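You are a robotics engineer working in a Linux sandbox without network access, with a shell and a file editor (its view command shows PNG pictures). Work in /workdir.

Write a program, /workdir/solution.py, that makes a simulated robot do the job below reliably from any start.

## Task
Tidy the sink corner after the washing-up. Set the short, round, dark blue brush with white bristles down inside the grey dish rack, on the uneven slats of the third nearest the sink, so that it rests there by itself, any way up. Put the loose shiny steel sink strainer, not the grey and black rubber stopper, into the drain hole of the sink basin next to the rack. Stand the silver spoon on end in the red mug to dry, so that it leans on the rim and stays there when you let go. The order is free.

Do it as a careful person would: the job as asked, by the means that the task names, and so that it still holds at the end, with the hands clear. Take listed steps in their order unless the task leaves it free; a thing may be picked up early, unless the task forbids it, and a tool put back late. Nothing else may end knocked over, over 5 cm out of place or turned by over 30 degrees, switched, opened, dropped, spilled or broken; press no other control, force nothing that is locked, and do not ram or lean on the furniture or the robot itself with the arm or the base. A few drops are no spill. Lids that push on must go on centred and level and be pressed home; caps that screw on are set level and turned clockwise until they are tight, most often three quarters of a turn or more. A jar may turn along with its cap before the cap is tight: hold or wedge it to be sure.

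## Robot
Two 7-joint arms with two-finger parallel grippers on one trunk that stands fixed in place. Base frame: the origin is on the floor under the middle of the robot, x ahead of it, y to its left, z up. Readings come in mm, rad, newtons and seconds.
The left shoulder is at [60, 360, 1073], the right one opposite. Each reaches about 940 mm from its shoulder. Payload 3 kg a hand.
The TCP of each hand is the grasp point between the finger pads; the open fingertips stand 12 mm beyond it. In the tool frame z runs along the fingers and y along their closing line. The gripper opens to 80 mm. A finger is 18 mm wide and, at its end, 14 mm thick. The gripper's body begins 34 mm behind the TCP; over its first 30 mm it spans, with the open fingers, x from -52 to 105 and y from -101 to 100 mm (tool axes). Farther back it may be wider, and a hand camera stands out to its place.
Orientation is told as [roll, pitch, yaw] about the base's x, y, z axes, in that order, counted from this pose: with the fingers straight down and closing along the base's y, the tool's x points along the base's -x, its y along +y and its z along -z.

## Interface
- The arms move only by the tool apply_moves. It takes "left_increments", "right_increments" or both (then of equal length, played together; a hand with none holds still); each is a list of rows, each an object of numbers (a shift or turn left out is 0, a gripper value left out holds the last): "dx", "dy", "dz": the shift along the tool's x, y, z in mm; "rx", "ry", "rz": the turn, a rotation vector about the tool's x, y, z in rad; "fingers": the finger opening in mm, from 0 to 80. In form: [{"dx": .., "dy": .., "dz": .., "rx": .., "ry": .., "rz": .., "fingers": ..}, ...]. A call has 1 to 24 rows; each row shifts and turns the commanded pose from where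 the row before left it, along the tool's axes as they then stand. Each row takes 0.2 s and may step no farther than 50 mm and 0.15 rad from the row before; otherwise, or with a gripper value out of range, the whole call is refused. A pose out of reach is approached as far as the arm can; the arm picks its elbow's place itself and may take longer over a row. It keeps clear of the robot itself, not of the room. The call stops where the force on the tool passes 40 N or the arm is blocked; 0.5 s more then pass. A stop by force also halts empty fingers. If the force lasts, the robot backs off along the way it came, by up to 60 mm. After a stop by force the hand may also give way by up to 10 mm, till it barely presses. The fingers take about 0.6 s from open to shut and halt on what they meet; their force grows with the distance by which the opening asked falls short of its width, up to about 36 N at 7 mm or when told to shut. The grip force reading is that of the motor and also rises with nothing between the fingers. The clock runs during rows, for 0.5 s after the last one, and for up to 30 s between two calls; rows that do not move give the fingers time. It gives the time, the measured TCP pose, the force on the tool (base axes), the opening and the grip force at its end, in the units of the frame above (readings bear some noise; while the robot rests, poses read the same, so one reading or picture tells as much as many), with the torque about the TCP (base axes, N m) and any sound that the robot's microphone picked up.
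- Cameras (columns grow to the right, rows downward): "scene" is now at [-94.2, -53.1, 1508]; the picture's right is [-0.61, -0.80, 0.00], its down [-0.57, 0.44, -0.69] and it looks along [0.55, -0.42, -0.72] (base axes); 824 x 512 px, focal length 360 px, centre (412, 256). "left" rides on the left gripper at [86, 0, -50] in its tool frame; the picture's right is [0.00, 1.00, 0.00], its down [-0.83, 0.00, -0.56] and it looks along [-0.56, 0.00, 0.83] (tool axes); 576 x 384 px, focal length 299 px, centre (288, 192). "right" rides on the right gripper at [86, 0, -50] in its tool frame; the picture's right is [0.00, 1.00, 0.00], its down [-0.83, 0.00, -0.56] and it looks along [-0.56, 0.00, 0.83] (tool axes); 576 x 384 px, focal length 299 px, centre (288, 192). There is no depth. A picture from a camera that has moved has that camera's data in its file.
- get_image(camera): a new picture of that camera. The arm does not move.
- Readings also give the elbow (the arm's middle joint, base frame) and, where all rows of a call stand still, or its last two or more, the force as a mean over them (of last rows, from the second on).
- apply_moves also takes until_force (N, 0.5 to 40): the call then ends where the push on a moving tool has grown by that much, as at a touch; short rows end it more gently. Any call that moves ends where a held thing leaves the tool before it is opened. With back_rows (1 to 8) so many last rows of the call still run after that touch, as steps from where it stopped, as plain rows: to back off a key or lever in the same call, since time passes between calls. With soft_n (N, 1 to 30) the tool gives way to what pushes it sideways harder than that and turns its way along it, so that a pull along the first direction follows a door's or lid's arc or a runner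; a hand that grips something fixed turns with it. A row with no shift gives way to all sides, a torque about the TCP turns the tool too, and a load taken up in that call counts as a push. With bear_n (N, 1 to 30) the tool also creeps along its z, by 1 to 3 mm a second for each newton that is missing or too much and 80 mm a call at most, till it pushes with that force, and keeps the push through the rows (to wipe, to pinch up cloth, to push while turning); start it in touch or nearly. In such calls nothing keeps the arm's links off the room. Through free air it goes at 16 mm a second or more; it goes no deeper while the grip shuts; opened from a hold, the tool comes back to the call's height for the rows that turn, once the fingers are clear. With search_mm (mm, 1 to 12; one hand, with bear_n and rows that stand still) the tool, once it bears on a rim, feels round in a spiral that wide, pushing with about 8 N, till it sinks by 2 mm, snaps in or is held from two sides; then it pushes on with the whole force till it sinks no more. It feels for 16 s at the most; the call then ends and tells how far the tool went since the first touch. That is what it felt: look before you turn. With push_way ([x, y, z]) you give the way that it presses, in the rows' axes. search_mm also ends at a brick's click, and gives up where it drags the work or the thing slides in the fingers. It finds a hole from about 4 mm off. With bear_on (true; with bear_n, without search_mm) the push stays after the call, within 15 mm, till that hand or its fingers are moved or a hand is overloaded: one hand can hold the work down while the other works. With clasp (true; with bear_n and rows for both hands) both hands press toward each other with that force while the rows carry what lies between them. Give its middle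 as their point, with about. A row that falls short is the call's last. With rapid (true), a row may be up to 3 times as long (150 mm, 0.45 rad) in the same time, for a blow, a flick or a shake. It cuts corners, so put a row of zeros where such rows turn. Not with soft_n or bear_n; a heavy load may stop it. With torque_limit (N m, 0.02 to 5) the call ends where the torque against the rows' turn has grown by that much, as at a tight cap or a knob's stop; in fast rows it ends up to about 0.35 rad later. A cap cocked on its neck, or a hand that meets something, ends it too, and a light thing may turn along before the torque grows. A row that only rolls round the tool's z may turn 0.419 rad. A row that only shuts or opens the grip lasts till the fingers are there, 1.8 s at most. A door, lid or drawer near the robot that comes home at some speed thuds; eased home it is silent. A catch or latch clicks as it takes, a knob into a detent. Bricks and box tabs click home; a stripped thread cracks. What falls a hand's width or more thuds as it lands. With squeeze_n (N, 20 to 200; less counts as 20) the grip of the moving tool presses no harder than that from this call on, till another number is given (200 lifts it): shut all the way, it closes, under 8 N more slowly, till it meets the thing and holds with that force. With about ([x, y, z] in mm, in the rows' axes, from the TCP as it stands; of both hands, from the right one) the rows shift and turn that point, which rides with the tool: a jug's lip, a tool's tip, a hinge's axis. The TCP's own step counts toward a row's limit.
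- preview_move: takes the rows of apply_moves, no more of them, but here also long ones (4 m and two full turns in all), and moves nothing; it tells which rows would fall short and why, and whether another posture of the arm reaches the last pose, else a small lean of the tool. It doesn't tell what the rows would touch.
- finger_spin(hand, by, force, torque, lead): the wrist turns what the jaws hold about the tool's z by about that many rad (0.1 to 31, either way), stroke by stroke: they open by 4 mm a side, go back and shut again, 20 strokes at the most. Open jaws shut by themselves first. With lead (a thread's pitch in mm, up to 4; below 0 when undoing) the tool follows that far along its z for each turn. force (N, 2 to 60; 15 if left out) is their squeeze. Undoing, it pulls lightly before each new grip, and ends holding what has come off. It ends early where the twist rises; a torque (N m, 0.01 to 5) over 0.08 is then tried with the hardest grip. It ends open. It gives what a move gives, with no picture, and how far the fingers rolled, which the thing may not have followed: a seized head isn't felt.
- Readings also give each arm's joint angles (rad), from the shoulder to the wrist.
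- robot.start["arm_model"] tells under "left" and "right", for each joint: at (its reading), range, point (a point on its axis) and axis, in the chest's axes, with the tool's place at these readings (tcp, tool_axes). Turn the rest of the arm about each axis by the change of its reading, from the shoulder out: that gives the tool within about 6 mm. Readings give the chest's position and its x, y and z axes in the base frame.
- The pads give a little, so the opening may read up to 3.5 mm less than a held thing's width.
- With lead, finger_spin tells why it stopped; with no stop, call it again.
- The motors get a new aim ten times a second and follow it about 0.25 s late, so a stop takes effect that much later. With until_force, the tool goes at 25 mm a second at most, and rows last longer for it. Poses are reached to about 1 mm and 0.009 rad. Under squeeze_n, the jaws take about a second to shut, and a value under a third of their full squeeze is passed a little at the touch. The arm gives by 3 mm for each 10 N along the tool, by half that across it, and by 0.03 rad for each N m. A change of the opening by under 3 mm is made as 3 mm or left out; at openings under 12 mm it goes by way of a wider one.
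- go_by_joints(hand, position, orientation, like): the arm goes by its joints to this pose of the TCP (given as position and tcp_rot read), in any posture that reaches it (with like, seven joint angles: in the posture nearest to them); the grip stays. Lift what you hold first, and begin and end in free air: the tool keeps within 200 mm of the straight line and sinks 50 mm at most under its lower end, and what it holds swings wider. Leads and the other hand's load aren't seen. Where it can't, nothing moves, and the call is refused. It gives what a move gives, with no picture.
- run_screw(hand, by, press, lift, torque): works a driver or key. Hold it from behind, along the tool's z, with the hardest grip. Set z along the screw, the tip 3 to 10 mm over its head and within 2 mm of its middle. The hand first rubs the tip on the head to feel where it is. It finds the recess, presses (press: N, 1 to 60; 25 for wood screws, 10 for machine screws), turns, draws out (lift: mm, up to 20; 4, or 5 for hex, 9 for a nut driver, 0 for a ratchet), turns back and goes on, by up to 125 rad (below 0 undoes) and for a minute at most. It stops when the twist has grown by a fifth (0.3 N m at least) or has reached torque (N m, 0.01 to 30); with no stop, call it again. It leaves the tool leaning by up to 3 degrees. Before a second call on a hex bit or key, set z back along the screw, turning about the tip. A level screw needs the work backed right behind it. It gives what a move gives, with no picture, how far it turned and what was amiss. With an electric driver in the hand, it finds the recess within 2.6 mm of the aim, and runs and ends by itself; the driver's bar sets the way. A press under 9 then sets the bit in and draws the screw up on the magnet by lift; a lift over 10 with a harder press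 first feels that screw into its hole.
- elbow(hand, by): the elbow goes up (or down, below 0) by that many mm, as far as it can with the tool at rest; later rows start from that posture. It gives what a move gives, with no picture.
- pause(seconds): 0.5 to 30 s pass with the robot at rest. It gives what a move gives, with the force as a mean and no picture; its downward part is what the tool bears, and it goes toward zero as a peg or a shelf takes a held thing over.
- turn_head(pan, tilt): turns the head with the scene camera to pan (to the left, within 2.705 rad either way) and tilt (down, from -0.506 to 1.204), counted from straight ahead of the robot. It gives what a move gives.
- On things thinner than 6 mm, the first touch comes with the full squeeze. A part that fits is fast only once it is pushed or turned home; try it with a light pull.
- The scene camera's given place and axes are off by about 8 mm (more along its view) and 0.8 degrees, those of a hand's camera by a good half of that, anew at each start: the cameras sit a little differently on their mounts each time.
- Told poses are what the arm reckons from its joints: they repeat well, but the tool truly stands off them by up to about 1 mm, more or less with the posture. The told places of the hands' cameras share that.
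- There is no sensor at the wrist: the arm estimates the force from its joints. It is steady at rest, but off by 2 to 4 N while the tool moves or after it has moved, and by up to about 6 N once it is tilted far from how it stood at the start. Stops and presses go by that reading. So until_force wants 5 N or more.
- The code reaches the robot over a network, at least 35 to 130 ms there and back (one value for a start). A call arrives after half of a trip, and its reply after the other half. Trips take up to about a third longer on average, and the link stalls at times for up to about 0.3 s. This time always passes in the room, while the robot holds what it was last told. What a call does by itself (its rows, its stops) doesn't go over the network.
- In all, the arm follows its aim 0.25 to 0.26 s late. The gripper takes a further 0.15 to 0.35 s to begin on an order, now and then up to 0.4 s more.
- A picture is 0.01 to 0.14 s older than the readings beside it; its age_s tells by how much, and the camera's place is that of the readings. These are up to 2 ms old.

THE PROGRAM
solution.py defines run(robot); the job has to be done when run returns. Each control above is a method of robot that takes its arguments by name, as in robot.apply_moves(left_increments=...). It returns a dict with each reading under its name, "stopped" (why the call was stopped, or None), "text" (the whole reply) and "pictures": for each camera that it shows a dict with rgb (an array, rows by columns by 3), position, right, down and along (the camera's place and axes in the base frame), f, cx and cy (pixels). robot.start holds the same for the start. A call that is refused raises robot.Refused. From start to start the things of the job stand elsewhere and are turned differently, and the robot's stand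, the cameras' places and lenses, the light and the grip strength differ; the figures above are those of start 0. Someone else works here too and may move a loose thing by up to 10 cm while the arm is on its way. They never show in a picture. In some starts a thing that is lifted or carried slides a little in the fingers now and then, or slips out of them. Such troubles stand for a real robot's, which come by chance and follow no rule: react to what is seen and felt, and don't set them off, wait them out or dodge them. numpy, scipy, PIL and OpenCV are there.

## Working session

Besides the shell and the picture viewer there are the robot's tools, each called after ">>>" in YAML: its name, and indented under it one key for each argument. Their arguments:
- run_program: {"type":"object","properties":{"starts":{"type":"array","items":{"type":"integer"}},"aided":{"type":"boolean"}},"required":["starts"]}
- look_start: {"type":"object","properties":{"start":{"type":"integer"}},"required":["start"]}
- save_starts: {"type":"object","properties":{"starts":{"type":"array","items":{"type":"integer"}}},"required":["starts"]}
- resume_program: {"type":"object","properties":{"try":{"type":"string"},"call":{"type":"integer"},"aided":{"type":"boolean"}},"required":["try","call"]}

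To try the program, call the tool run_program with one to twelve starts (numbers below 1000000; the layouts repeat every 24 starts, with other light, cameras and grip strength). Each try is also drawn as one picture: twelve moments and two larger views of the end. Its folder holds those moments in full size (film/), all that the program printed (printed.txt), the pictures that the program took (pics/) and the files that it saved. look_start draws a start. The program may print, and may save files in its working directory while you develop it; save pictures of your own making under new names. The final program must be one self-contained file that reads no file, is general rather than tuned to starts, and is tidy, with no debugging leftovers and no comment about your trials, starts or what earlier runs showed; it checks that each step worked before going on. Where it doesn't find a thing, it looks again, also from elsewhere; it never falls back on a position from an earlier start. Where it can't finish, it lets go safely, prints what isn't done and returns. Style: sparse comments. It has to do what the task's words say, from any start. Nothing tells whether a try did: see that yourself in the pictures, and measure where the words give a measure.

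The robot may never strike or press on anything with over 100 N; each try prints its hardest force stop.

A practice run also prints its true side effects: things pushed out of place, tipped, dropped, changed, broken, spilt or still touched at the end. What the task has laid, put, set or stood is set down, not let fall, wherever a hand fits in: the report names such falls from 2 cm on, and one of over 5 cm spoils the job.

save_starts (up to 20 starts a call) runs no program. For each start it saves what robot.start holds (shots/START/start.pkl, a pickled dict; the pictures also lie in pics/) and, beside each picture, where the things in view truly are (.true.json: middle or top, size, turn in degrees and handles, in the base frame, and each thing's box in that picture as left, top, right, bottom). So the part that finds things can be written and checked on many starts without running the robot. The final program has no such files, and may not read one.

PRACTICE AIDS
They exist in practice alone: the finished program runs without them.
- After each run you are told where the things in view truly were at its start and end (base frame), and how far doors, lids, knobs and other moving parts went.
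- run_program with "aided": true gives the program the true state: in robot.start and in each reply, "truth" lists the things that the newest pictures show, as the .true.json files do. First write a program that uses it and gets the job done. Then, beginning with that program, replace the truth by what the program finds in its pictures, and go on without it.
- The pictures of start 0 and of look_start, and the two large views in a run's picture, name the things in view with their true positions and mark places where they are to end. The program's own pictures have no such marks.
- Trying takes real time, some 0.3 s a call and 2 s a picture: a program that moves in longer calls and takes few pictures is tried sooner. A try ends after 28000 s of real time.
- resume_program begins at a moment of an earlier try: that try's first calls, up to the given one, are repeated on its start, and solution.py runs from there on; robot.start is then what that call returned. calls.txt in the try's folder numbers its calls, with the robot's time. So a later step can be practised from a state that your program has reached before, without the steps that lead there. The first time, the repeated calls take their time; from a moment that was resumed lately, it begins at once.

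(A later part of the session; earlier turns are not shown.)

View /tmp/a.png

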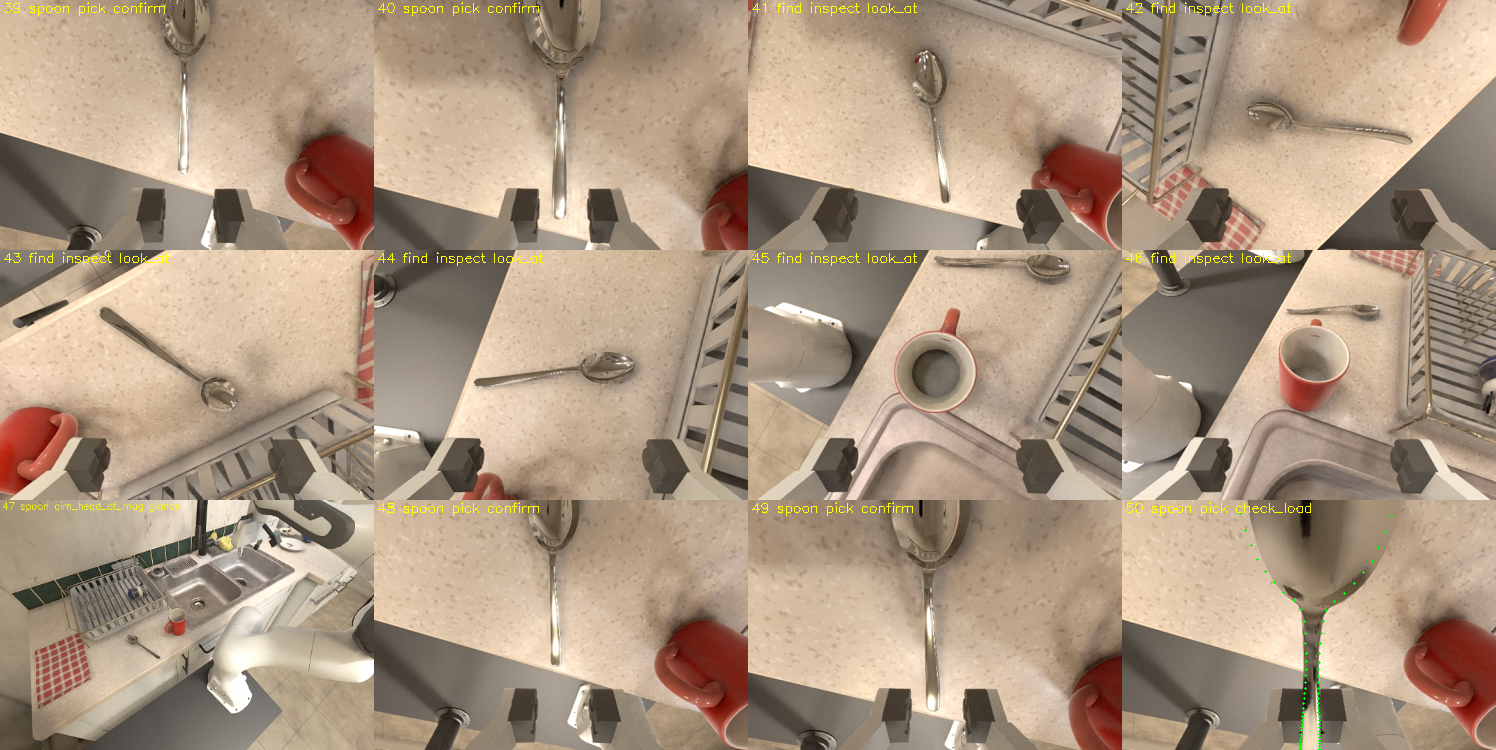

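```bash
cd /workdir && ls && wc -l src/* && cat src/a_motion.py
```

```text
__pycache__
aid.py
aid2.py
build.py
cal.py
dev.py
devlog.py
e_all.py
e_pick.py
ed.py
final.py
geo.py
kin.py
lg.py
lib.py
m1.py
m2.py
m3.py
mont.py
off.py
ov.py
pics
rep.py
runs
s1.py
s2.py
sheet.py
shots
solution.py
src
src_aided
start0
t1.py
t10.py
t11.py
t12.py
t13.py
t14.py
t15.py
t2.py
t20.py
t21.py
t22.py
t23.py
t24.py
t3.py
t4.py
t5.py
t6.py
t7.py
t8.py
t9.py
tab.py
tomo.py
tomo2.py
tomo3.py
tomo4.py
v2.py
vt.py
  453 src/a_motion.py
  331 src/b_vision.py
  121 src/c_job.py
  479 src/d_job.py
  116 src/things.py
    9 src/things_aid.py
 1509 total
"""Tidy the sink corner: brush into the rack, strainer into the drain, spoon into the mug."""
import contextlib
import functools
import itertools
from collections import namedtuple
from dataclasses import dataclass

import cv2
import numpy as np
from scipy.optimize import least_squares, minimize
from scipy.spatial.transform import Rotation

UP = np.array([0.0, 0.0, 1.0])
TOOL_DOWN = np.diag([-1.0, 1.0, -1.0])
CAMERA_AT = np.array([86.0, 0.0, -50.0])
CAMERA_ALONG = np.array([-0.56, 0.0, 0.83])

# Heights of the kitchen's surfaces in mm.
COUNTER_Z = 910.0
DECK_Z = 914.0
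MAT_Z = 929.0
SLATS_Z = 941.0
BASIN_Z = 757.0
DRAIN_Z = 745.0
MUG_FLOOR_Z = 917.0

rng = np.random.default_rng(1)


class Trouble(Exception):
    """A step did not go as planned."""


class OutOfSight(Trouble):
    """No hand can bring its camera to look at a place."""


# ---------------------------------------------------------------- geometry

def unit(v):
    v = np.asarray(v, float)
    return v / np.maximum(np.linalg.norm(v, axis=-1, keepdims=True), 1e-9)


def dot(a, b):
    return np.sum(a * b, axis=-1)


def flat(v):
    return np.asarray(v, float) * [1, 1, 0]


def angle(a, b):
    return np.degrees(np.arccos(np.clip(dot(unit(a), unit(b)), -1, 1)))


def heading(yaw, tilt=90.0):
    """Unit vector that leans from the vertical by tilt toward yaw (degrees)."""
    yaw, tilt = np.broadcast_arrays(np.radians(yaw), np.radians(tilt))
    return np.stack([np.sin(tilt) * np.cos(yaw), np.sin(tilt) * np.sin(yaw), np.cos(tilt)], -1)


def turn(axis, degrees):
    vector = unit(axis) * np.radians(degrees)[..., None]
    return Rotation.from_rotvec(vector).as_matrix()


def apply(matrix, v):
    return np.einsum("...ij,...j->...i", matrix, v)


def across(v, axis):
    """Unit vector along the part of v that is square to axis."""
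    return unit(v - dot(v, axis)[..., None] * axis)


def square(z, y):
    """Axes with that y, and with z as nearly as it allows."""
    z = across(z, y)
    return np.stack([np.cross(y, z), y, z], -1)


def aim(a, b):
    """Smallest rotation that takes direction a to direction b."""
    return turn(np.cross(a, b) + [1e-9, 0, 0], angle(a, b))


def box_gap(points, low, high, rounding=0.0):
    low, high = np.array(low, np.float32), np.array(high, np.float32)
    d = [np.abs(c - (a + b) / 2) - ((b - a) / 2 - rounding) for c, a, b in zip(points, low, high)]
    outside = np.sqrt(sum(np.maximum(c, 0) ** 2 for c in d))
    return outside + np.minimum(np.maximum(np.maximum(d[0], d[1]), d[2]), 0) - rounding


def rod_gap(points, a, b, radius):
    a = np.array(a, np.float32)
    d = np.array(b, np.float32) - a
    rel = [c - o for c, o in zip(points, a)]
    t = np.clip(sum(c * k for c, k in zip(rel, d)) / max(float(d @ d), 1e-6), 0, 1)
    return np.sqrt(sum((c - t * k) ** 2 for c, k in zip(rel, d))) - radius


def drum_gap(points, middle, axis, radius, half_length):
    rel = [c - np.float32(o) for c, o in zip(points, middle)]
    along = np.abs(sum(c * np.float32(k) for c, k in zip(rel, axis)))
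    side = np.sqrt(np.maximum(sum(c * c for c in rel) - along ** 2, 0)) - radius
    end = along - half_length
    return np.hypot(np.maximum(side, 0), np.maximum(end, 0)) + np.minimum(np.maximum(side, end), 0)


class Room:
    """Obstacles; the fixed ones are measured from the middle of the drain."""

    def __init__(self, drain):
        self.drain = flat(drain)
        self.rack = self.drain + [105, 461, 0]
        self.spout = 135.0
        self.things = {}

    def tap(self, spout=None):
        out = heading(self.spout if spout is None else spout)
        foot = self.drain + [243, -189, 0]
        arc = [foot + out * 112 * (1 - np.cos(t)) + UP * (1224 + 112 * np.sin(t))
               for t in np.linspace(0, 2.95, 7)]
        line = [foot + UP * 925, foot + UP * 1060] + arc + [foot + out * 245 + UP * 1108]
        return list(zip(line, line[1:], [25] + [15] * 7 + [19]))

    def gap(self, points, ignore=()):
        """Distance from each point to the nearest obstacle."""
        world = np.moveaxis(points, -1, 0).astype(np.float32)
        p = [c - np.float32(o) for c, o in zip(world, self.drain)]
        hollow = -box_gap(p, (-194, -174, BASIN_Z), (182, 188, 2000), 50)
        above = p[2] - np.where(p[1] < 255, DECK_Z, COUNTER_Z).astype(np.float32)
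        gaps = [np.where(hollow > 0, np.hypot(hollow, np.maximum(above, 0)), np.maximum(hollow, above)),
                343 - p[0],
                box_gap(p, (145, -520, 905), (310, 115, 922)),
                box_gap(p, (175, -520, 905), (305, 102, MAT_Z)),
                box_gap(p, (120, -700, 900), (345, -220, 1020)),
                box_gap(p, (-300, -2000, 900), (345, -650, 1160))]
        r = [c - np.float32(o) for c, o in zip(world, self.rack)]
        inside = box_gap(r, (-150, -160, SLATS_Z), (146, 165, 2000))
        gaps += [np.maximum(box_gap(r, (-168, -195, 900), (170, 225, 1008)), -inside),
                 box_gap(r, (-58, -5, 900), (70, 170, 985)),
                 box_gap(r, (-135, -224, 998), (150, -190, 1016)),
                 box_gap(r, (160, -200, 900), (240, -40, 1048))]
        gaps += [rod_gap(world, *rod) for rod in self.tap()]
        gaps += [drum_gap(world, *drum) for name, drums in self.things.items() if name not in ignore
                 for drum in drums]
        return functools.reduce(np.minimum, gaps)

    def support(self, points):
        """Height of the surface that a thing rests on at each point."""
        x, y = np.moveaxis(points - self.drain, -1, 0)[:2]
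        u, v = np.moveaxis(points - self.rack, -1, 0)[:2]
        return np.select([(x > 145) & (x < 310) & (y > -520) & (y < 115),
                          (x > -200) & (x < 190) & (np.abs(y) < 190),
                          (np.abs(u) < 160) & (np.abs(v) < 180),
                          (x > -242) & (x < 290) & (y < 250)],
                         [MAT_Z, BASIN_Z, SLATS_Z, DECK_Z], COUNTER_Z)

    def over_top(self, points):
        """How far inside the counter's edges each point is."""
        p = points - self.drain
        return np.minimum(np.minimum(p[..., 0] + 294, 875 - p[..., 1]), p[..., 1] + 240)


# ---------------------------------------------------------------- arms

HAND_BALLS = np.array(
    [(0, y, -52, 19) for y in np.linspace(-82, 82, 9)]
    + [(0, y, -88, 22) for y in np.linspace(-76, 76, 6)]
    + [(x, y, -43, 10) for x in (-8, 8) for y in (-90, 90)]
    + [(88, 0, -66, 21), (55, 0, -84, 13), (-39, 0, -57, 20), (-39, 0, -72, 20),
       (0, -72, -124, 24), (0, 72, -124, 24), (0, 0, -126, 48), (0, 0, -165, 52),
       (0, 0, -207, 54), (0, 0, -252, 56)], float)
FINGER_BALLS = np.array([(-4, 7, 4, 7), (4, 7, 4, 7), (0, 8, -7, 9), (0, 17, -24, 10)], float)
FOREARM_BALLS = [(330, 0, 62), (280, 0, 62), (235, 0, 62), (195, 15, 60), (160, 35, 56),
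                 (120, 58, 50), (80, 70, 52), (40, 78, 54), (0, 80, 56), (0, 0, 58)]


class Arm:
    """Kinematics of one arm and a cover of balls round it, for many postures at once."""

    def __init__(self, start, side):
        model = start["arm_model"][side]
        chest, axes = np.array(start["chest position"]), np.array(start["chest axes"])
        self.side = side
        self.zero = np.array(model["at"])
        self.low, self.high = np.array(model["range"]).T
        self.low[[0, 2]], self.high[[0, 2]] = -2.1, 2.1
        self.points = np.array(model["point"]) @ axes + chest
        self.axes = unit(np.array(model["axis"]) @ axes)
        self.tcp = np.array(model["tcp"]) @ axes + chest
        self.rot = Rotation.from_matrix((np.array(model["tool_axes"]) @ axes).T).as_matrix()
        self.skew = np.cross(np.eye(3), self.axes[:, None])
        self.shoulder, _, upper, elbow, wrist = self.points[:5]
        back = self.axes[4] * np.sign(self.axes[4] @ (elbow - wrist))
        inward = self.axes[5] * (1 if side == "right" else -1)
        balls = [(2, self.shoulder + (upper - self.shoulder) * k, 66) for k in (0.55, 0.8)]
        balls += [(3, elbow + self.axes[3] * k, 66) for k in (-45, 45)]
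        balls += [(4, wrist + back * a + inward * b, r) for a, b, r in FOREARM_BALLS]
        balls += [(5, (wrist + self.tcp - 215 * self.rot[:, 2]) / 2, 58)]
        self.links, self.centres, self.radii = map(np.array, zip(*balls))
        self.load = np.zeros((0, 4))

    def frames(self, q):
        d = (q - self.zero)[:, :, None, None]
        turns = np.eye(3) + np.sin(d) * self.skew + (1 - np.cos(d)) * (self.skew @ self.skew)
        shifts = self.points - apply(turns, self.points)
        for i in range(1, 7):
            shifts[:, i] = shifts[:, i - 1] + apply(turns[:, i - 1], shifts[:, i])
            turns[:, i] = turns[:, i - 1] @ turns[:, i]
        return turns, shifts, apply(turns[:, 6], self.tcp) + shifts[:, 6], turns[:, 6] @ self.rot

    def tool(self, q):
        return [v[0] for v in self.frames(q[None])[2:]]

    def solve(self, p, rot, q, steps):
        """Least-motion inverse kinematics, as the robot's own follows a row."""
        for step in range(steps + 1):
            turns, shifts, at, now = self.frames(q)
            error = np.hstack([(p - at) / 1000, Rotation.from_matrix(rot @ now.swapaxes(1, 2)).as_rotvec()])
            if step == steps:
                return q, np.abs(error * [1, 1, 1, 0.2, 0.2, 0.2]).max(1) < 6e-4
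            axes = apply(turns, self.axes)
            levers = at[:, None] - apply(turns, self.points) - shifts
            jac = np.concatenate([np.cross(axes, levers) / 1000, axes], 2)
            dq = (jac @ np.linalg.solve(jac.swapaxes(1, 2) @ jac + 1e-4 * np.eye(6), error[..., None]))[..., 0]
            dq *= np.minimum(1, 0.5 / np.maximum(np.abs(dq).max(1, keepdims=True), 1e-9))
            q = np.clip(q + dq, self.low, self.high)

    def balls(self, q, width, loaded=True):
        """Centres and radii: the links, then the hand, the fingers and the load."""
        turns, shifts, at, rot = self.frames(q)
        finger = FINGER_BALLS + [0, width / 2, 0, 0]
        own = np.vstack([HAND_BALLS, finger, finger * [1, -1, 1, 1], self.load[:None if loaded else 0]])
        links = apply(turns[:, self.links], self.centres) + shifts[:, self.links]
        hand = at[:, None] + own[:, :3] @ rot.swapaxes(1, 2)
        return np.concatenate([links, hand], 1), np.r_[self.radii, own[:, 3]]

    def strain(self, q):
        """Cost of coming near the joints' stops or the stretched arm."""
        room = np.minimum(q - self.low, self.high - q)
        return (np.maximum(0.22 - room, 0) ** 2).sum(1) * 500 + np.maximum(0.85 - q[:, 3], 0) ** 2 * 150

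    def postures(self, p):
        """Random postures that point toward p."""
        n = len(p)
        q = rng.uniform([-0.5, -0.9, -1.5, 1.0, -1.2, 0.3, -3.2], [0.5, 1.1, 1.5, 2.7, 1.2, 2.0, 1.7], (n, 7))
        way = p - self.shoulder
        q[:, 0] += np.arctan2(way[:, 1], way[:, 0]) * np.sign(self.axes[0, 2]) - 0.7 * q[:, 2]
        return np.clip(q, self.low, self.high)


Plan = namedtuple("Plan", "arm x poses q cost gap")
N_LINKS = len(FOREARM_BALLS) + 5
FINGERS = slice(N_LINKS + len(HAND_BALLS), N_LINKS + len(HAND_BALLS) + 2 * len(FINGER_BALLS))


class Body:
    """Plans and makes the robot's moves."""

    def __init__(self, robot):
        self.robot = robot
        self.state = dict(robot.start)
        self.arms = {side: Arm(robot.start, side) for side in ("right", "left")}
        self.room = None

    def call(self, control, **arguments):
        try:
            reply = getattr(self.robot, control)(**arguments)
        except self.robot.Refused as refusal:
            raise Trouble(f"{control} was refused: {refusal}") from None
        self.state.update(reply)
        return reply

    def joints(self, arm):
        return np.array(self.state[f"{arm.side}_joint angles"])

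    def width(self, arm):
        return self.state[f"{arm.side}_gripper_width"]

    def pose(self, arm):
        rot = Rotation.from_euler("xyz", self.state[f"{arm.side}_tcp_rot"]).as_matrix() @ TOOL_DOWN
        return np.array(self.state[f"{arm.side}_position"]), rot

    def other(self, arm):
        return self.arms["left" if arm.side == "right" else "right"]

    def gaps(self, arm, q, width, ignore=(), loaded=True):
        """Free room round each of the arm's balls, and their centres."""
        centres, radii = arm.balls(q, width, loaded)
        gaps = self.room.gap(centres, ignore) - radii
        points = np.moveaxis(centres, -1, 0).astype(np.float32)
        own = rod_gap(points[:, :, 8:], arm.shoulder - 400 * UP, arm.shoulder + 30 * UP, 105)
        gaps[:, 8:] = np.minimum(gaps[:, 8:], own - radii[8:])
        gaps = np.minimum(gaps, rod_gap(points, (-130, 0, 700), (-130, 0, 1520), 110) - radii)
        other = self.other(arm)
        theirs, sizes = other.balls(self.joints(other)[None], 80)
        near = [0, 2, 3, 5, 8, 10, 12, 13, N_LINKS + 1, N_LINKS + 7, FINGERS.start - 3, FINGERS.start - 1]
        theirs = np.vstack([theirs[0, near], other.shoulder, other.shoulder - 150 * UP])
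        for centre, size in zip(theirs, np.r_[np.maximum(sizes[near], 60), 90, 90]):
            gaps = np.minimum(gaps, rod_gap(points, centre, centre, size + 30) - radii)
        return gaps, centres

    def choose(self, arm, bounds, build, width, ignore=(), margin=12.0, touch=0.0, effort=5, stay=0.6,
               sights=()):
        """Search build's parameters and the arm's posture for the best chain of poses.

        build(x) gives positions, rotations and a cost; the chain runs from the pose that
        matters out into free air. touch is how much nearer than the hand the fingers may come;
        sights are lines of sight that the arm should stay out of.
        """
        low, high = np.array(bounds, float).T
        here = self.joints(arm)
        x = rng.uniform(low, high, (700, len(low)))
        q, best = None, None
        for step in range(effort):
            p, rot, cost = build(x)
            if q is None:
                q = arm.postures(p[:, 0])
                q[::3] = here
            q, ok = arm.solve(p[:, 0], rot[:, 0], q, 8 if step else 18)
            keep = np.flatnonzero(ok & np.isfinite(cost))
            if not len(keep):
                return best
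            x, q, p, rot, cost = x[keep], q[keep], p[keep], rot[keep], cost[keep]
            outer, least = q, np.full(len(q), np.inf)
            for k in range(p.shape[1]):
                if k:
                    before = outer
                    outer, ok = arm.solve(p[:, k], rot[:, k], outer, 3)
                    cost = cost + 500 * ~ok + 60 * np.maximum(np.abs(outer - before).max(1) - 0.35, 0)
                last = k == p.shape[1] - 1
                gaps, centres = self.gaps(arm, outer, width, () if last else ignore, loaded=last)
                if not last:
                    gaps[:, FINGERS] += touch
                gap = gaps.min(1)
                least = np.minimum(least, gap)
                cost = cost + arm.strain(outer) / p.shape[1]
            cost = cost + 20 * np.maximum(1 - least / margin, 0) ** 2 + 0.3 * np.maximum(25 - gap, 0)
            for sight in sights:
                cost = cost + 0.1 * np.maximum(-rod_gap(np.moveaxis(centres, -1, 0), *sight, 110).min(1), 0)
            cost = cost + stay * np.linalg.norm((outer - here) * [1, 1, 1, 1, 1, 1, 0.5], axis=1)
            order = np.argsort(cost)[:24]
            i = order[0]
            if least[i] > 0 and cost[i] < 300 and (best is None or cost[i] < best.cost):
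                best = Plan(arm, x[i], list(zip(p[i], rot[i])), outer[i], cost[i], least[i])
            parents = order[(rng.random(220) ** 2 * len(order)).astype(int)]
            spread = 0.72 ** step * rng.random((220, 1))
            x = np.clip(x[parents] + rng.normal(size=(220, len(low))) * (high - low) * 0.2 * spread, low, high)
            q = np.clip(q[parents] + rng.normal(size=(220, 7)) * 0.5 * spread, arm.low, arm.high)
        return best

    def route(self, arm, goal, width):
        """Joint-space path with two corners that keeps clear and keeps a load low over the counter."""
        start = self.joints(arm)
        t = np.linspace(0, 1, 14)[1:, None]

        def rate(corners):
            n = len(corners)
            ends = np.concatenate([np.tile(start, (n, 1, 1)), corners, np.tile(goal, (n, 1, 1))], 1)
            legs = np.diff(ends, axis=1)
            q = (ends[:, :-1, None] + legs[:, :, None] * t).reshape(-1, 7)
            gaps, centres = self.gaps(arm, q, width)
            gap = gaps.min(1).reshape(n, -1)
            centres = centres.reshape(n, gap.shape[1], -1, 3)
            hops = np.linalg.norm(np.diff(centres[:, :, N_LINKS:FINGERS.start:4], axis=1), axis=-1).max(-1)
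            hops = np.pad(hops, ((0, 0), (1, 0)), "edge")
            cost = 3 * np.abs(legs).max(2).sum(1) + hops.sum(1) / 150
            cost += (np.maximum(35 + hops / 4 - gap, 0) ** 2 * (hops + 3)).sum(1) / 2500
            if len(arm.load):
                load = centres[:, :, FINGERS.stop:].mean(2)
                risk = np.maximum(110 - self.room.over_top(load), 0) + np.maximum(load[..., 2] - 1080, 0)
                cost += (risk * hops).sum(1) / 2500
            least = (gap - hops / 8).min(1)
            return cost + 6 * np.maximum(4 - least, 0), least

        straight = start + (goal - start) * np.array([[1 / 3], [2 / 3]])
        cost, least = rate(straight[None])
        if least[0] > 25 and not len(arm.load):
            return [goal]
        low, high = arm.low + 0.15, arm.high - 0.15
        for wide in (0.35, 0.6, 0.9):
            pool = np.clip(straight + rng.normal(size=(90, 2, 7)) * wide * rng.random((90, 1, 1)), low, high)
            pool[0] = straight
            for step in range(9):
                cost, least = rate(pool)
                order = np.argsort(cost)[:6]
                corners, free = pool[order[0]], least[order[0]]
                noise = rng.normal(size=(40, 2, 7)) * wide * 0.8 ** step * rng.random((40, 1, 1))
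                pool = np.clip(pool[order[rng.integers(0, 6, 40)]] + noise, low, high)
                pool[0] = corners
            if free > 0:
                return [*corners, goal]
        raise Trouble(f"no clear way for the {arm.side} arm")

    def travel(self, arm, goal):
        """Go to a posture through free air."""
        for corner in self.route(arm, goal, self.width(arm)):
            start = self.joints(arm)
            hops = int(np.abs((corner - start) * [1, 1, 1, 1, 0.7, 0.7, 0.4]).max() / 0.6) + 1
            for k in range(1, hops + 1):
                q = start + (corner - start) * k / hops
                p, rot = arm.tool(q)
                rpy = Rotation.from_matrix(rot @ TOOL_DOWN).as_euler("xyz")
                reply = self.call("go_by_joints", hand=arm.side, position=p.tolist(),
                                  orientation=rpy.tolist(), like=q.tolist())
                if reply["stopped"]:
                    raise Trouble(reply["stopped"])

    def move(self, arm, poses, step=30.0, touch=None):
        """Straight moves through the poses; with touch, tells whether that force ended them."""
        p, rot = self.pose(arm)
        rows = []
        for goal, goal_rot in poses:
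            spin = Rotation.from_matrix(rot.T @ goal_rot).as_rotvec()
            n = int(max(np.linalg.norm(goal - p) / step, np.linalg.norm(spin) / min(step / 250, 0.14))) + 1
            for _ in range(n):
                rows.append(dict(zip(("dx", "dy", "dz", "rx", "ry", "rz"),
                                     (np.r_[rot.T @ (goal - p), spin] / n).tolist())))
                rot = rot @ Rotation.from_rotvec(spin / n).as_matrix()
            p = goal
        options = {"until_force": touch} if touch else {}
        for first in range(0, len(rows), 24):
            reply = self.call("apply_moves", **{f"{arm.side}_increments": rows[first:first + 24]}, **options)
            if reply["stopped"]:
                if touch:
                    return True
                raise Trouble(reply["stopped"])
        return False

    def shift(self, arm, by, **options):
        p, rot = self.pose(arm)
        return self.move(arm, [(p + by, rot)], **options)

    def grip(self, arm, width, **options):
        rows = [{"fingers": float(np.clip(width, 0, 80))}, {}, {}]
        self.call("apply_moves", **{f"{arm.side}_increments": rows}, **options)
        return self.width(arm)

    @contextlib.contextmanager
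    def close_in(self, plan):
        """Go to the free end of a plan's chain, and back out along it whatever happens."""
        self.travel(plan.arm, plan.q)
        try:
            yield
        finally:
            for _ in range(3):
                inmost = plan.poses[0][0]
                out = np.linalg.norm(self.pose(plan.arm)[0] - inmost) + 3
                with contextlib.suppress(Trouble):
                    self.move(plan.arm, [pose for pose in plan.poses if np.linalg.norm(pose[0] - inmost) > out], 15)
```

```bash
cd /workdir && cat src/things.py src/c_job.py
```

```text
# ---------------------------------------------------------------- the kitchen and its things

KITCHEN_SHAPE = Outline(
    [trace([(343, -600, 105), (343, 885, 105), (343, 885, 0), (-294, 875, 0), (-294, -600, 0)], 20, 0.7),
     trace([(343, 700, 0), (343, 885, 0)], 20),
     trace(frame(-242, 290, -620, 250, 2, 30)[7:21], 20), trace(frame(-200, 190, -180, 195, 0, 60), 20),
     trace(ring(60, -152), 12), trace(ring(43, -155), 12)],
    [(343, y, 75) for y in range(-180, 860, 60)] + [(243, -189, z) for z in range(60, 300, 20)],
    [-0.3 * LIGHT] * 30)
DRAIN_SHAPE = Outline(
    [trace(ring(r, z), 5) for r, z in ((63.5, 14.5), (57.5, 14.5), (43, 10.5), (24, -16.5), (4, -17.5))])
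RACK_GAPS = -154.4 + 28.15 * np.arange(12)
RACK_SHAPE = Outline(
    [trace(frame(-152, 162, -177, 177, 0, 20), 8), trace(frame(-161, 171, -187, 199, 48, 24), 8, 1.5)]
    + [trace([(-148, y + side, 0), (158, y + side, 0)], 26, 0.15) for y in RACK_GAPS for side in (-4, 4)],
    [(x, y + side, 0) for x in range(-140, 160, 48) for y in RACK_GAPS for side in (0, 14)],
    [-0.1 * LIGHT, 0.1 * LIGHT] * 84)
BRUSH_SHAPE = Turned(
    [(0, -55, 0, BLUE), (10, -53.5, 0, BLUE), (16.5, -50, 0, BLUE), (19, -44.5, 0), (19, -41.5, 0.5, BLUE),
     (27, -41, 0, BLUE), (29.3, -38, 0, BLUE), (29.3, -32, 0.7, -LIGHT), (24, -17, 0, -LIGHT),
     (22.5, -10, 0, -LIGHT), (23, -4, 0.7, LIGHT), (27, -2.5, 0, LIGHT), (29.5, 3, 0, LIGHT),
     (29.5, 10, 0, LIGHT), (27, 15, 0.7), (22, 16.5, 0), (0, 17, 0)], 3.5, 0.6)
STRAINER_SHAPE = Turned(
    [(0, -28.5, 0), (3, -28.5, 0), (3, -7, 0, -LIGHT), (14, -6.3, 0, -LIGHT), (21, -3.5, 0, -LIGHT),
     (24, -1, 0.8), (23, 0.5, 0), (33, 3.5, 0), (36.8, 6.5, 0), (37.6, 10, 0), (38, 19.5, 0), (39.2, 20.7, 1),
     (37, 21.2, 0.6), (36.4, 8.8, 0.8), (24, 2, 0), (2.5, 1, 0), (2.5, 19.3, 0), (6.5, 20.5, 0),
     (7.9, 23.5, 2.5), (6, 26.5, 0), (0, 28, 0)], 3.5, 0.1)
STOPPER_SHAPE = Turned(
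    [(0, -19, 0), (38, -19, 0), (38, -9, 0), (42, -7.5, 0.5), (42, -3, 1, LIGHT), (33, 6, 1, -LIGHT),
     (29, 12, 0, -LIGHT), (22, 15, 0.5), (20, 17.5, 0.3, -LIGHT), (13, 16, 1), (13, 7, 0), (0, 7, 0)], 4, 0.5)
MUG_SHAPE = Turned(
    [(0, -47, 0), (33, -47, 0.5, RED), (37.5, -41, 0, RED), (39, -20, 0, RED), (39.3, 46, 0), (39, 47.5, 1),
     (36, 47.5, 0.6, -RED), (33.5, -40, 0.4), (0, -40, 0)], 5, 0.7)
HANDLE_SHAPE = Outline(
    [trace([(42, y, 33), (60, y, 36), (73, y, 22)], 5) for y in (-7, 7)],
    [(48, 0, 31), (60, 0, 31), (70, 0, 20), (70, 0, 5), (62, 0, -10), (48, 0, -22)], [RED] * 6)
SPOON_SIDE = np.array(
    [(-95, 0, -6.5), (-92, 5.3, -7), (-80, 6, -7.5), (-70, 5.7, -7.3), (-50, 5.1, -4.5), (-25, 3.8, 0.2),
     (0, 2.6, 4.9), (15, 2.2, 7.6), (26, 2.7, 7.2), (33, 4.1, 6), (38, 10.6, 5.2), (46, 16.4, 4.2),
     (56, 19.4, 4), (65, 19.5, 4), (76, 17.5, 4.3), (86, 12.5, 5.2), (92, 6.8, 5.6), (94, 0, 5.5)])
SPOON_SHAPE, DEEP_SPOON_SHAPE = (
    Outline([trace(part * [1, side, 1], 4, weight)
             for side in (1, -1) for part, weight in ((SPOON_SIDE[:9], 1), (SPOON_SIDE[8:], bowl))])
    for bowl in (3.5, 0.7))

KNOB = np.array([0.0, 0.0, 23.5])
SEATED_Z = 735.0
LEANING_Z = 755.0


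@dataclass(eq=False)
class Thing:
    """A loose thing, in its own axes."""
    name: str
    shape: object
    sure: float             # the score from which a fit counts
    play: tuple             # how far a fit may stray from a resting pose, in mm and degrees
    rests: list             # the height of its middle, its tilt and the step in yaw, for each way it can rest
    drums: list             # its bulk as an obstacle
    balls: list = ()        # its bulk as a load
    opening: float = 0
    widths: tuple = ()      # the grip's readings: gone below the first, well held between the other two
    squeeze: float = 40
    loose: tuple = ()       # how far it tends to slide and pivot between the fingers
    tip: tuple = ()         # the point that has to hit its mark
    slack: float = 0        # by how much that point may be off

    def solids(self, pose):
        return [(pose.at + pose.rot @ middle, pose.rot @ axis, *size) for middle, axis, *size in self.drums]

    def bulk(self, pose):
        balls = np.array(self.balls, float)
        return np.c_[pose.at + balls[:, :3] @ pose.rot.T, balls[:, 3]]

    def resting(self, places):
        poses = [each_with_each(places + UP * height, turn(UP, np.arange(0, 360, step)) @ turn([0, 1, 0], tilt))
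                 for height, tilt, step in self.rests]
        return map(np.concatenate, zip(*poses))


BRUSH = Thing("brush", BRUSH_SHAPE, 0.55, (5, 5, 5, 10, 10, 0), [(29, 90, 20), (55, 0, 360), (48, 180, 360)],
              [((0, 0, -5), UP, 31, 50)], [(0, 0, z, 32) for z in (-28, 0, 22)], 74, (20, 20, 68))
STRAINER = Thing("strainer", STRAINER_SHAPE, 0.28, (5, 5, 5, 10, 10, 0), [(22, 44, 24), (27, 162, 24)],
                 [((0, 0, 8), UP, 40, 15), ((0, 0, 0), UP, 8, 28)], [(0, 0, 8, 41), (0, 0, -22, 8)],
                 24, (1, 9, 19), loose=(4, 1, 4, 1.5, 16, 0), tip=(0, 0, -28), slack=5)
SPOON = Thing("spoon", SPOON_SHAPE, 0.27, (5, 5, 0.7, 5, 1.5, 4), [(9, 0, 6), (8, 184, 6)],
              [((0, 0, 0), (1, 0, 0), 10, 95), ((64, 0, 0), UP, 30, 8)],
              [(x, 0, 0, r) for x, r in ((-88, 10), (-60, 8), (0, 10), (30, 12), (55, 21), (75, 21))],
              24, (0.8, 4.5, 14), 20, loose=(4, 1, 3, 12, 8, 1.5), tip=(94.5, 0, 3), slack=9)
MUG = Thing("mug", MUG_SHAPE, 0.36, (5, 5, 1, 0, 0, 0), [(47.5, 0, 360)],
            [((0, 0, 0), UP, 40, 48), ((56, 0, 5), (0, 1, 0), 30, 8)])
STOPPER = Thing("stopper", STOPPER_SHAPE, 0.42, (5, 5, 3, 3, 3, 0), [(16, 0, 360)], [((0, 0, 0), UP, 45, 19)])


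def in_drain(drain):
    """The strainer's poses from seated to leaning in the drain."""
    places = np.vstack([spread_out(drain + UP * z, 12, 4) for z in np.arange(SEATED_Z, LEANING_Z + 6, 5)])
    axes = [heading(np.arange(0, 360, 1000 / max(tilt, 1)), tilt) for tilt in (0.1, 11, 22, 33, 44)]
    return each_with_each(places, aim(UP, np.vstack(axes)))


def standing(up, toward, spin):
    """The spoon's axes with its handle along up and its hollow turned by spin from toward."""
    face = apply(turn(up, spin), across(toward, up))
    return np.stack([-up, np.cross(up, face), face], -1)


def in_mug(mug):
    """The spoon's poses when it leans on the mug's rim."""
    yaw, spin, lean, out = np.array(list(itertools.product(
        range(0, 360, 6), range(0, 360, 90), (14, 19, 24, 29, 34, 38), (30, 34, 38, 42)))).T
    up = heading(yaw, lean)
    rim = mug.at + 47.5 * UP + heading(yaw) * out[:, None]
    return rim + up * (93 - 88 / up[:, 2:]), standing(up, -heading(yaw), spin)


# ---------------------------------------------------------------- grasps and set-downs

def chain(p, rot, first, second, lengths):
    """Poses that back away from p, by two lengths along first and two more along second."""
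    a, b, c, d = lengths
    steps = [0 * first, a * first, b * first, b * first + c * second, b * first + (c + d) * second]
    return np.stack([p + step for step in steps], 1), np.repeat(rot[:, None], 5, 1)


ESCAPE = [(-1, 1), (-1, 1), (-0.5, 1)]


def brush_grasp(body, arm, brush):
    """Across the waist, from whatever side is free."""
    axis = brush.rot[:, 2]
    top = across(UP + [1e-3, 0, 0], axis)

    def build(x):
        roll, lean, flip, skew, lift = x.T[:5]
        back = apply(turn(axis, roll), top)
        closing = np.cross(axis, back)
        along = -apply(turn(closing, lean), back)
        rot = turn(back, skew) @ square(along, closing * np.sign(flip)[:, None])
        short = np.maximum(29 + 19 * np.abs(np.sin(np.radians(lean))) - 34 * np.cos(np.radians(lean)), -1.5)
        p = brush.at - 11 * axis + back * np.minimum(short, 6)[:, None]
        first = across(-rot[:, :, 2] + UP * lift[:, None], rot[:, :, 1])
        slant = angle(along, -UP) if abs(axis[2]) > 0.7 else lean
        cost = (slant / 18) ** 2 + (skew / 6) ** 2 + (np.clip(short, 0, 6) / 3) ** 2
        return *chain(p, rot, first, unit(first + x[:, 5:]), (15, 45, 25, 25)), cost

    span, lean = (180, 75) if abs(axis[2]) > 0.7 else (55, 50)
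    bounds = [(-span, span), (-lean, lean), (-1, 1), (-12, 12), (0, 1), *ESCAPE]
    return body.choose(arm, bounds, build, BRUSH.opening, ignore=[BRUSH], touch=9, effort=10)


def brush_set_down(body, arm, held):
    """On its side in the middle of the third of the rack nearest the sink."""
    level = aim(held.rot[:, 2], [0, -1, 0])

    def build(x):
        yaw, roll, dx, dy = x.T
        rot = turn(UP, yaw) @ turn([0, 1, 0], roll) @ level
        middle = body.room.rack + np.stack([dx, dy - 98, 0 * dx + SLATS_Z + 29.5], 1)
        cost = (np.sin(np.radians(yaw)) / 0.35) ** 2 + (dx / 60) ** 2 + (dy / 10) ** 2
        cost += (angle(rot[:, :, 2], -UP) / 20) ** 2
        return *chain(middle - apply(rot, held.at), rot, UP, UP, (30, 55, 25, 25)), cost

    bounds = [(-180, 180), (-180, 180), (-80, 60), (-15, 15)]
    return body.choose(arm, bounds, build, BRUSH.opening, touch=5, effort=9)


def strainer_grasp(body, arm, strainer):
    """By the knob, as nearly along the strainer's axis as the room allows."""
    axis = strainer.rot[:, 2]

    def build(x):
        off, about, lift = x.T[:3]
        closing = apply(turn(axis, about), strainer.rot[:, 0])
        back = apply(turn(closing, off), axis)
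        sin, cos = np.sin(np.radians(off))[:, None], np.cos(np.radians(off))[:, None]
        short = np.maximum(39.2 * np.abs(sin) - 2.8 * cos - 32, -4)
        p = strainer.at + strainer.rot @ KNOB + back * short + np.cross(back, closing) * 2 * sin
        first = unit(back + axis * lift[:, None])
        cost = (np.maximum(np.abs(off) - 45, 0) / 5) ** 2 + np.abs(off) / 10
        return *chain(p, square(-back, closing), first, unit(first + x[:, 3:]), (10, 32, 28, 28)), cost

    bounds = [(-76, 76), (-180, 180), (0, 0.6), *ESCAPE]
    return body.choose(arm, bounds, build, STRAINER.opening, ignore=[STRAINER], touch=12, effort=14, margin=10)


def strainer_set_down(body, arm, held, seat):
    """Upright and down to its seat, or else leaning in the drain so that it can be taken anew."""
    level = aim(held.rot[:, 2], UP)
    hinge = unit(np.cross(-level[:, 2], UP) + [1e-9, 0, 0])
    off = angle(-level[:, 2], UP)

    def build(x):
        yaw, tilt = x.T[:2]
        rot = turn(UP, yaw) @ turn(hinge, tilt) @ level
        p = body.room.drain + UP * (SEATED_Z if seat else LEANING_Z) - apply(rot, held.at)
        cost = np.zeros(len(x)) if seat else ((tilt - 20) / 6) ** 2
        return *chain(p, rot, UP, unit(UP + x[:, 2:] @ np.eye(2, 3)), (20, 50, 35, 35)), cost

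    bounds = [(-180, 180), (0, 0 if seat else off), (-0.6, 0.6), (-0.6, 0.6)]
    return body.choose(arm, bounds, build, STRAINER.opening, touch=30, effort=9, margin=8)


def spoon_grasp(body, arm, spoon, flip):
    """By the edges of the handle, the fingers pointing toward the bowl."""
    ahead = unit(flat(spoon.rot[:, 0]))
    floor = body.room.support(spoon.at)

    def build(x):
        place, tilt, roll = x.T
        side = apply(turn(ahead, roll), np.cross(UP, ahead))
        along = apply(turn(side, -tilt), np.cross(side, ahead))
        rot = square(along, side * flip)
        low = np.abs(rot[:, 2]) @ [9, SPOON.opening / 2 + 10, 12]
        p = flat(spoon.at + ahead * place[:, None] - 8 * along) + UP * (floor + low + 1)[:, None]
        cost = ((place + 32) / 6) ** 2 + ((tilt - 32) / 9) ** 2 + (roll / 4) ** 2
        cost += 8 * (rot[:, :, 0] @ ahead < 0)  # the camera should see the bowl
        return *chain(p, rot, UP, UP, (15, 50, 30, 30)), cost

    bounds = [(-42, -18), (0, 42), (-15, 15)]
    return body.choose(arm, bounds, build, SPOON.opening, ignore=[SPOON], touch=9, effort=7, margin=8)


def spoon_set_down(body, arm, held, mug):
    """Bowl down at one side of the mug's floor, the handle just short of the rim across from it."""
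    def build(x):
        yaw, spin, lean = x.T
        out, up = heading(yaw), heading(yaw, lean)
        rot = standing(up, -out, spin) @ held.rot.T
        tip = flat(mug.at) - 14 * out + UP * (MUG_FLOOR_Z + 1)
        p = tip - apply(rot, held.at + held.rot @ SPOON.tip)
        cost = ((lean - 22) / 5) ** 2 + (np.sin(np.radians(spin)) / 0.6) ** 2 + (spin / 130) ** 2
        return *chain(p, rot, unit(UP + 0.16 * out), UP, (25, 70, 35, 30)), cost

    return body.choose(arm, [(-180, 180), (-180, 180), (10, 22)], build, SPOON.opening, effort=8)
```

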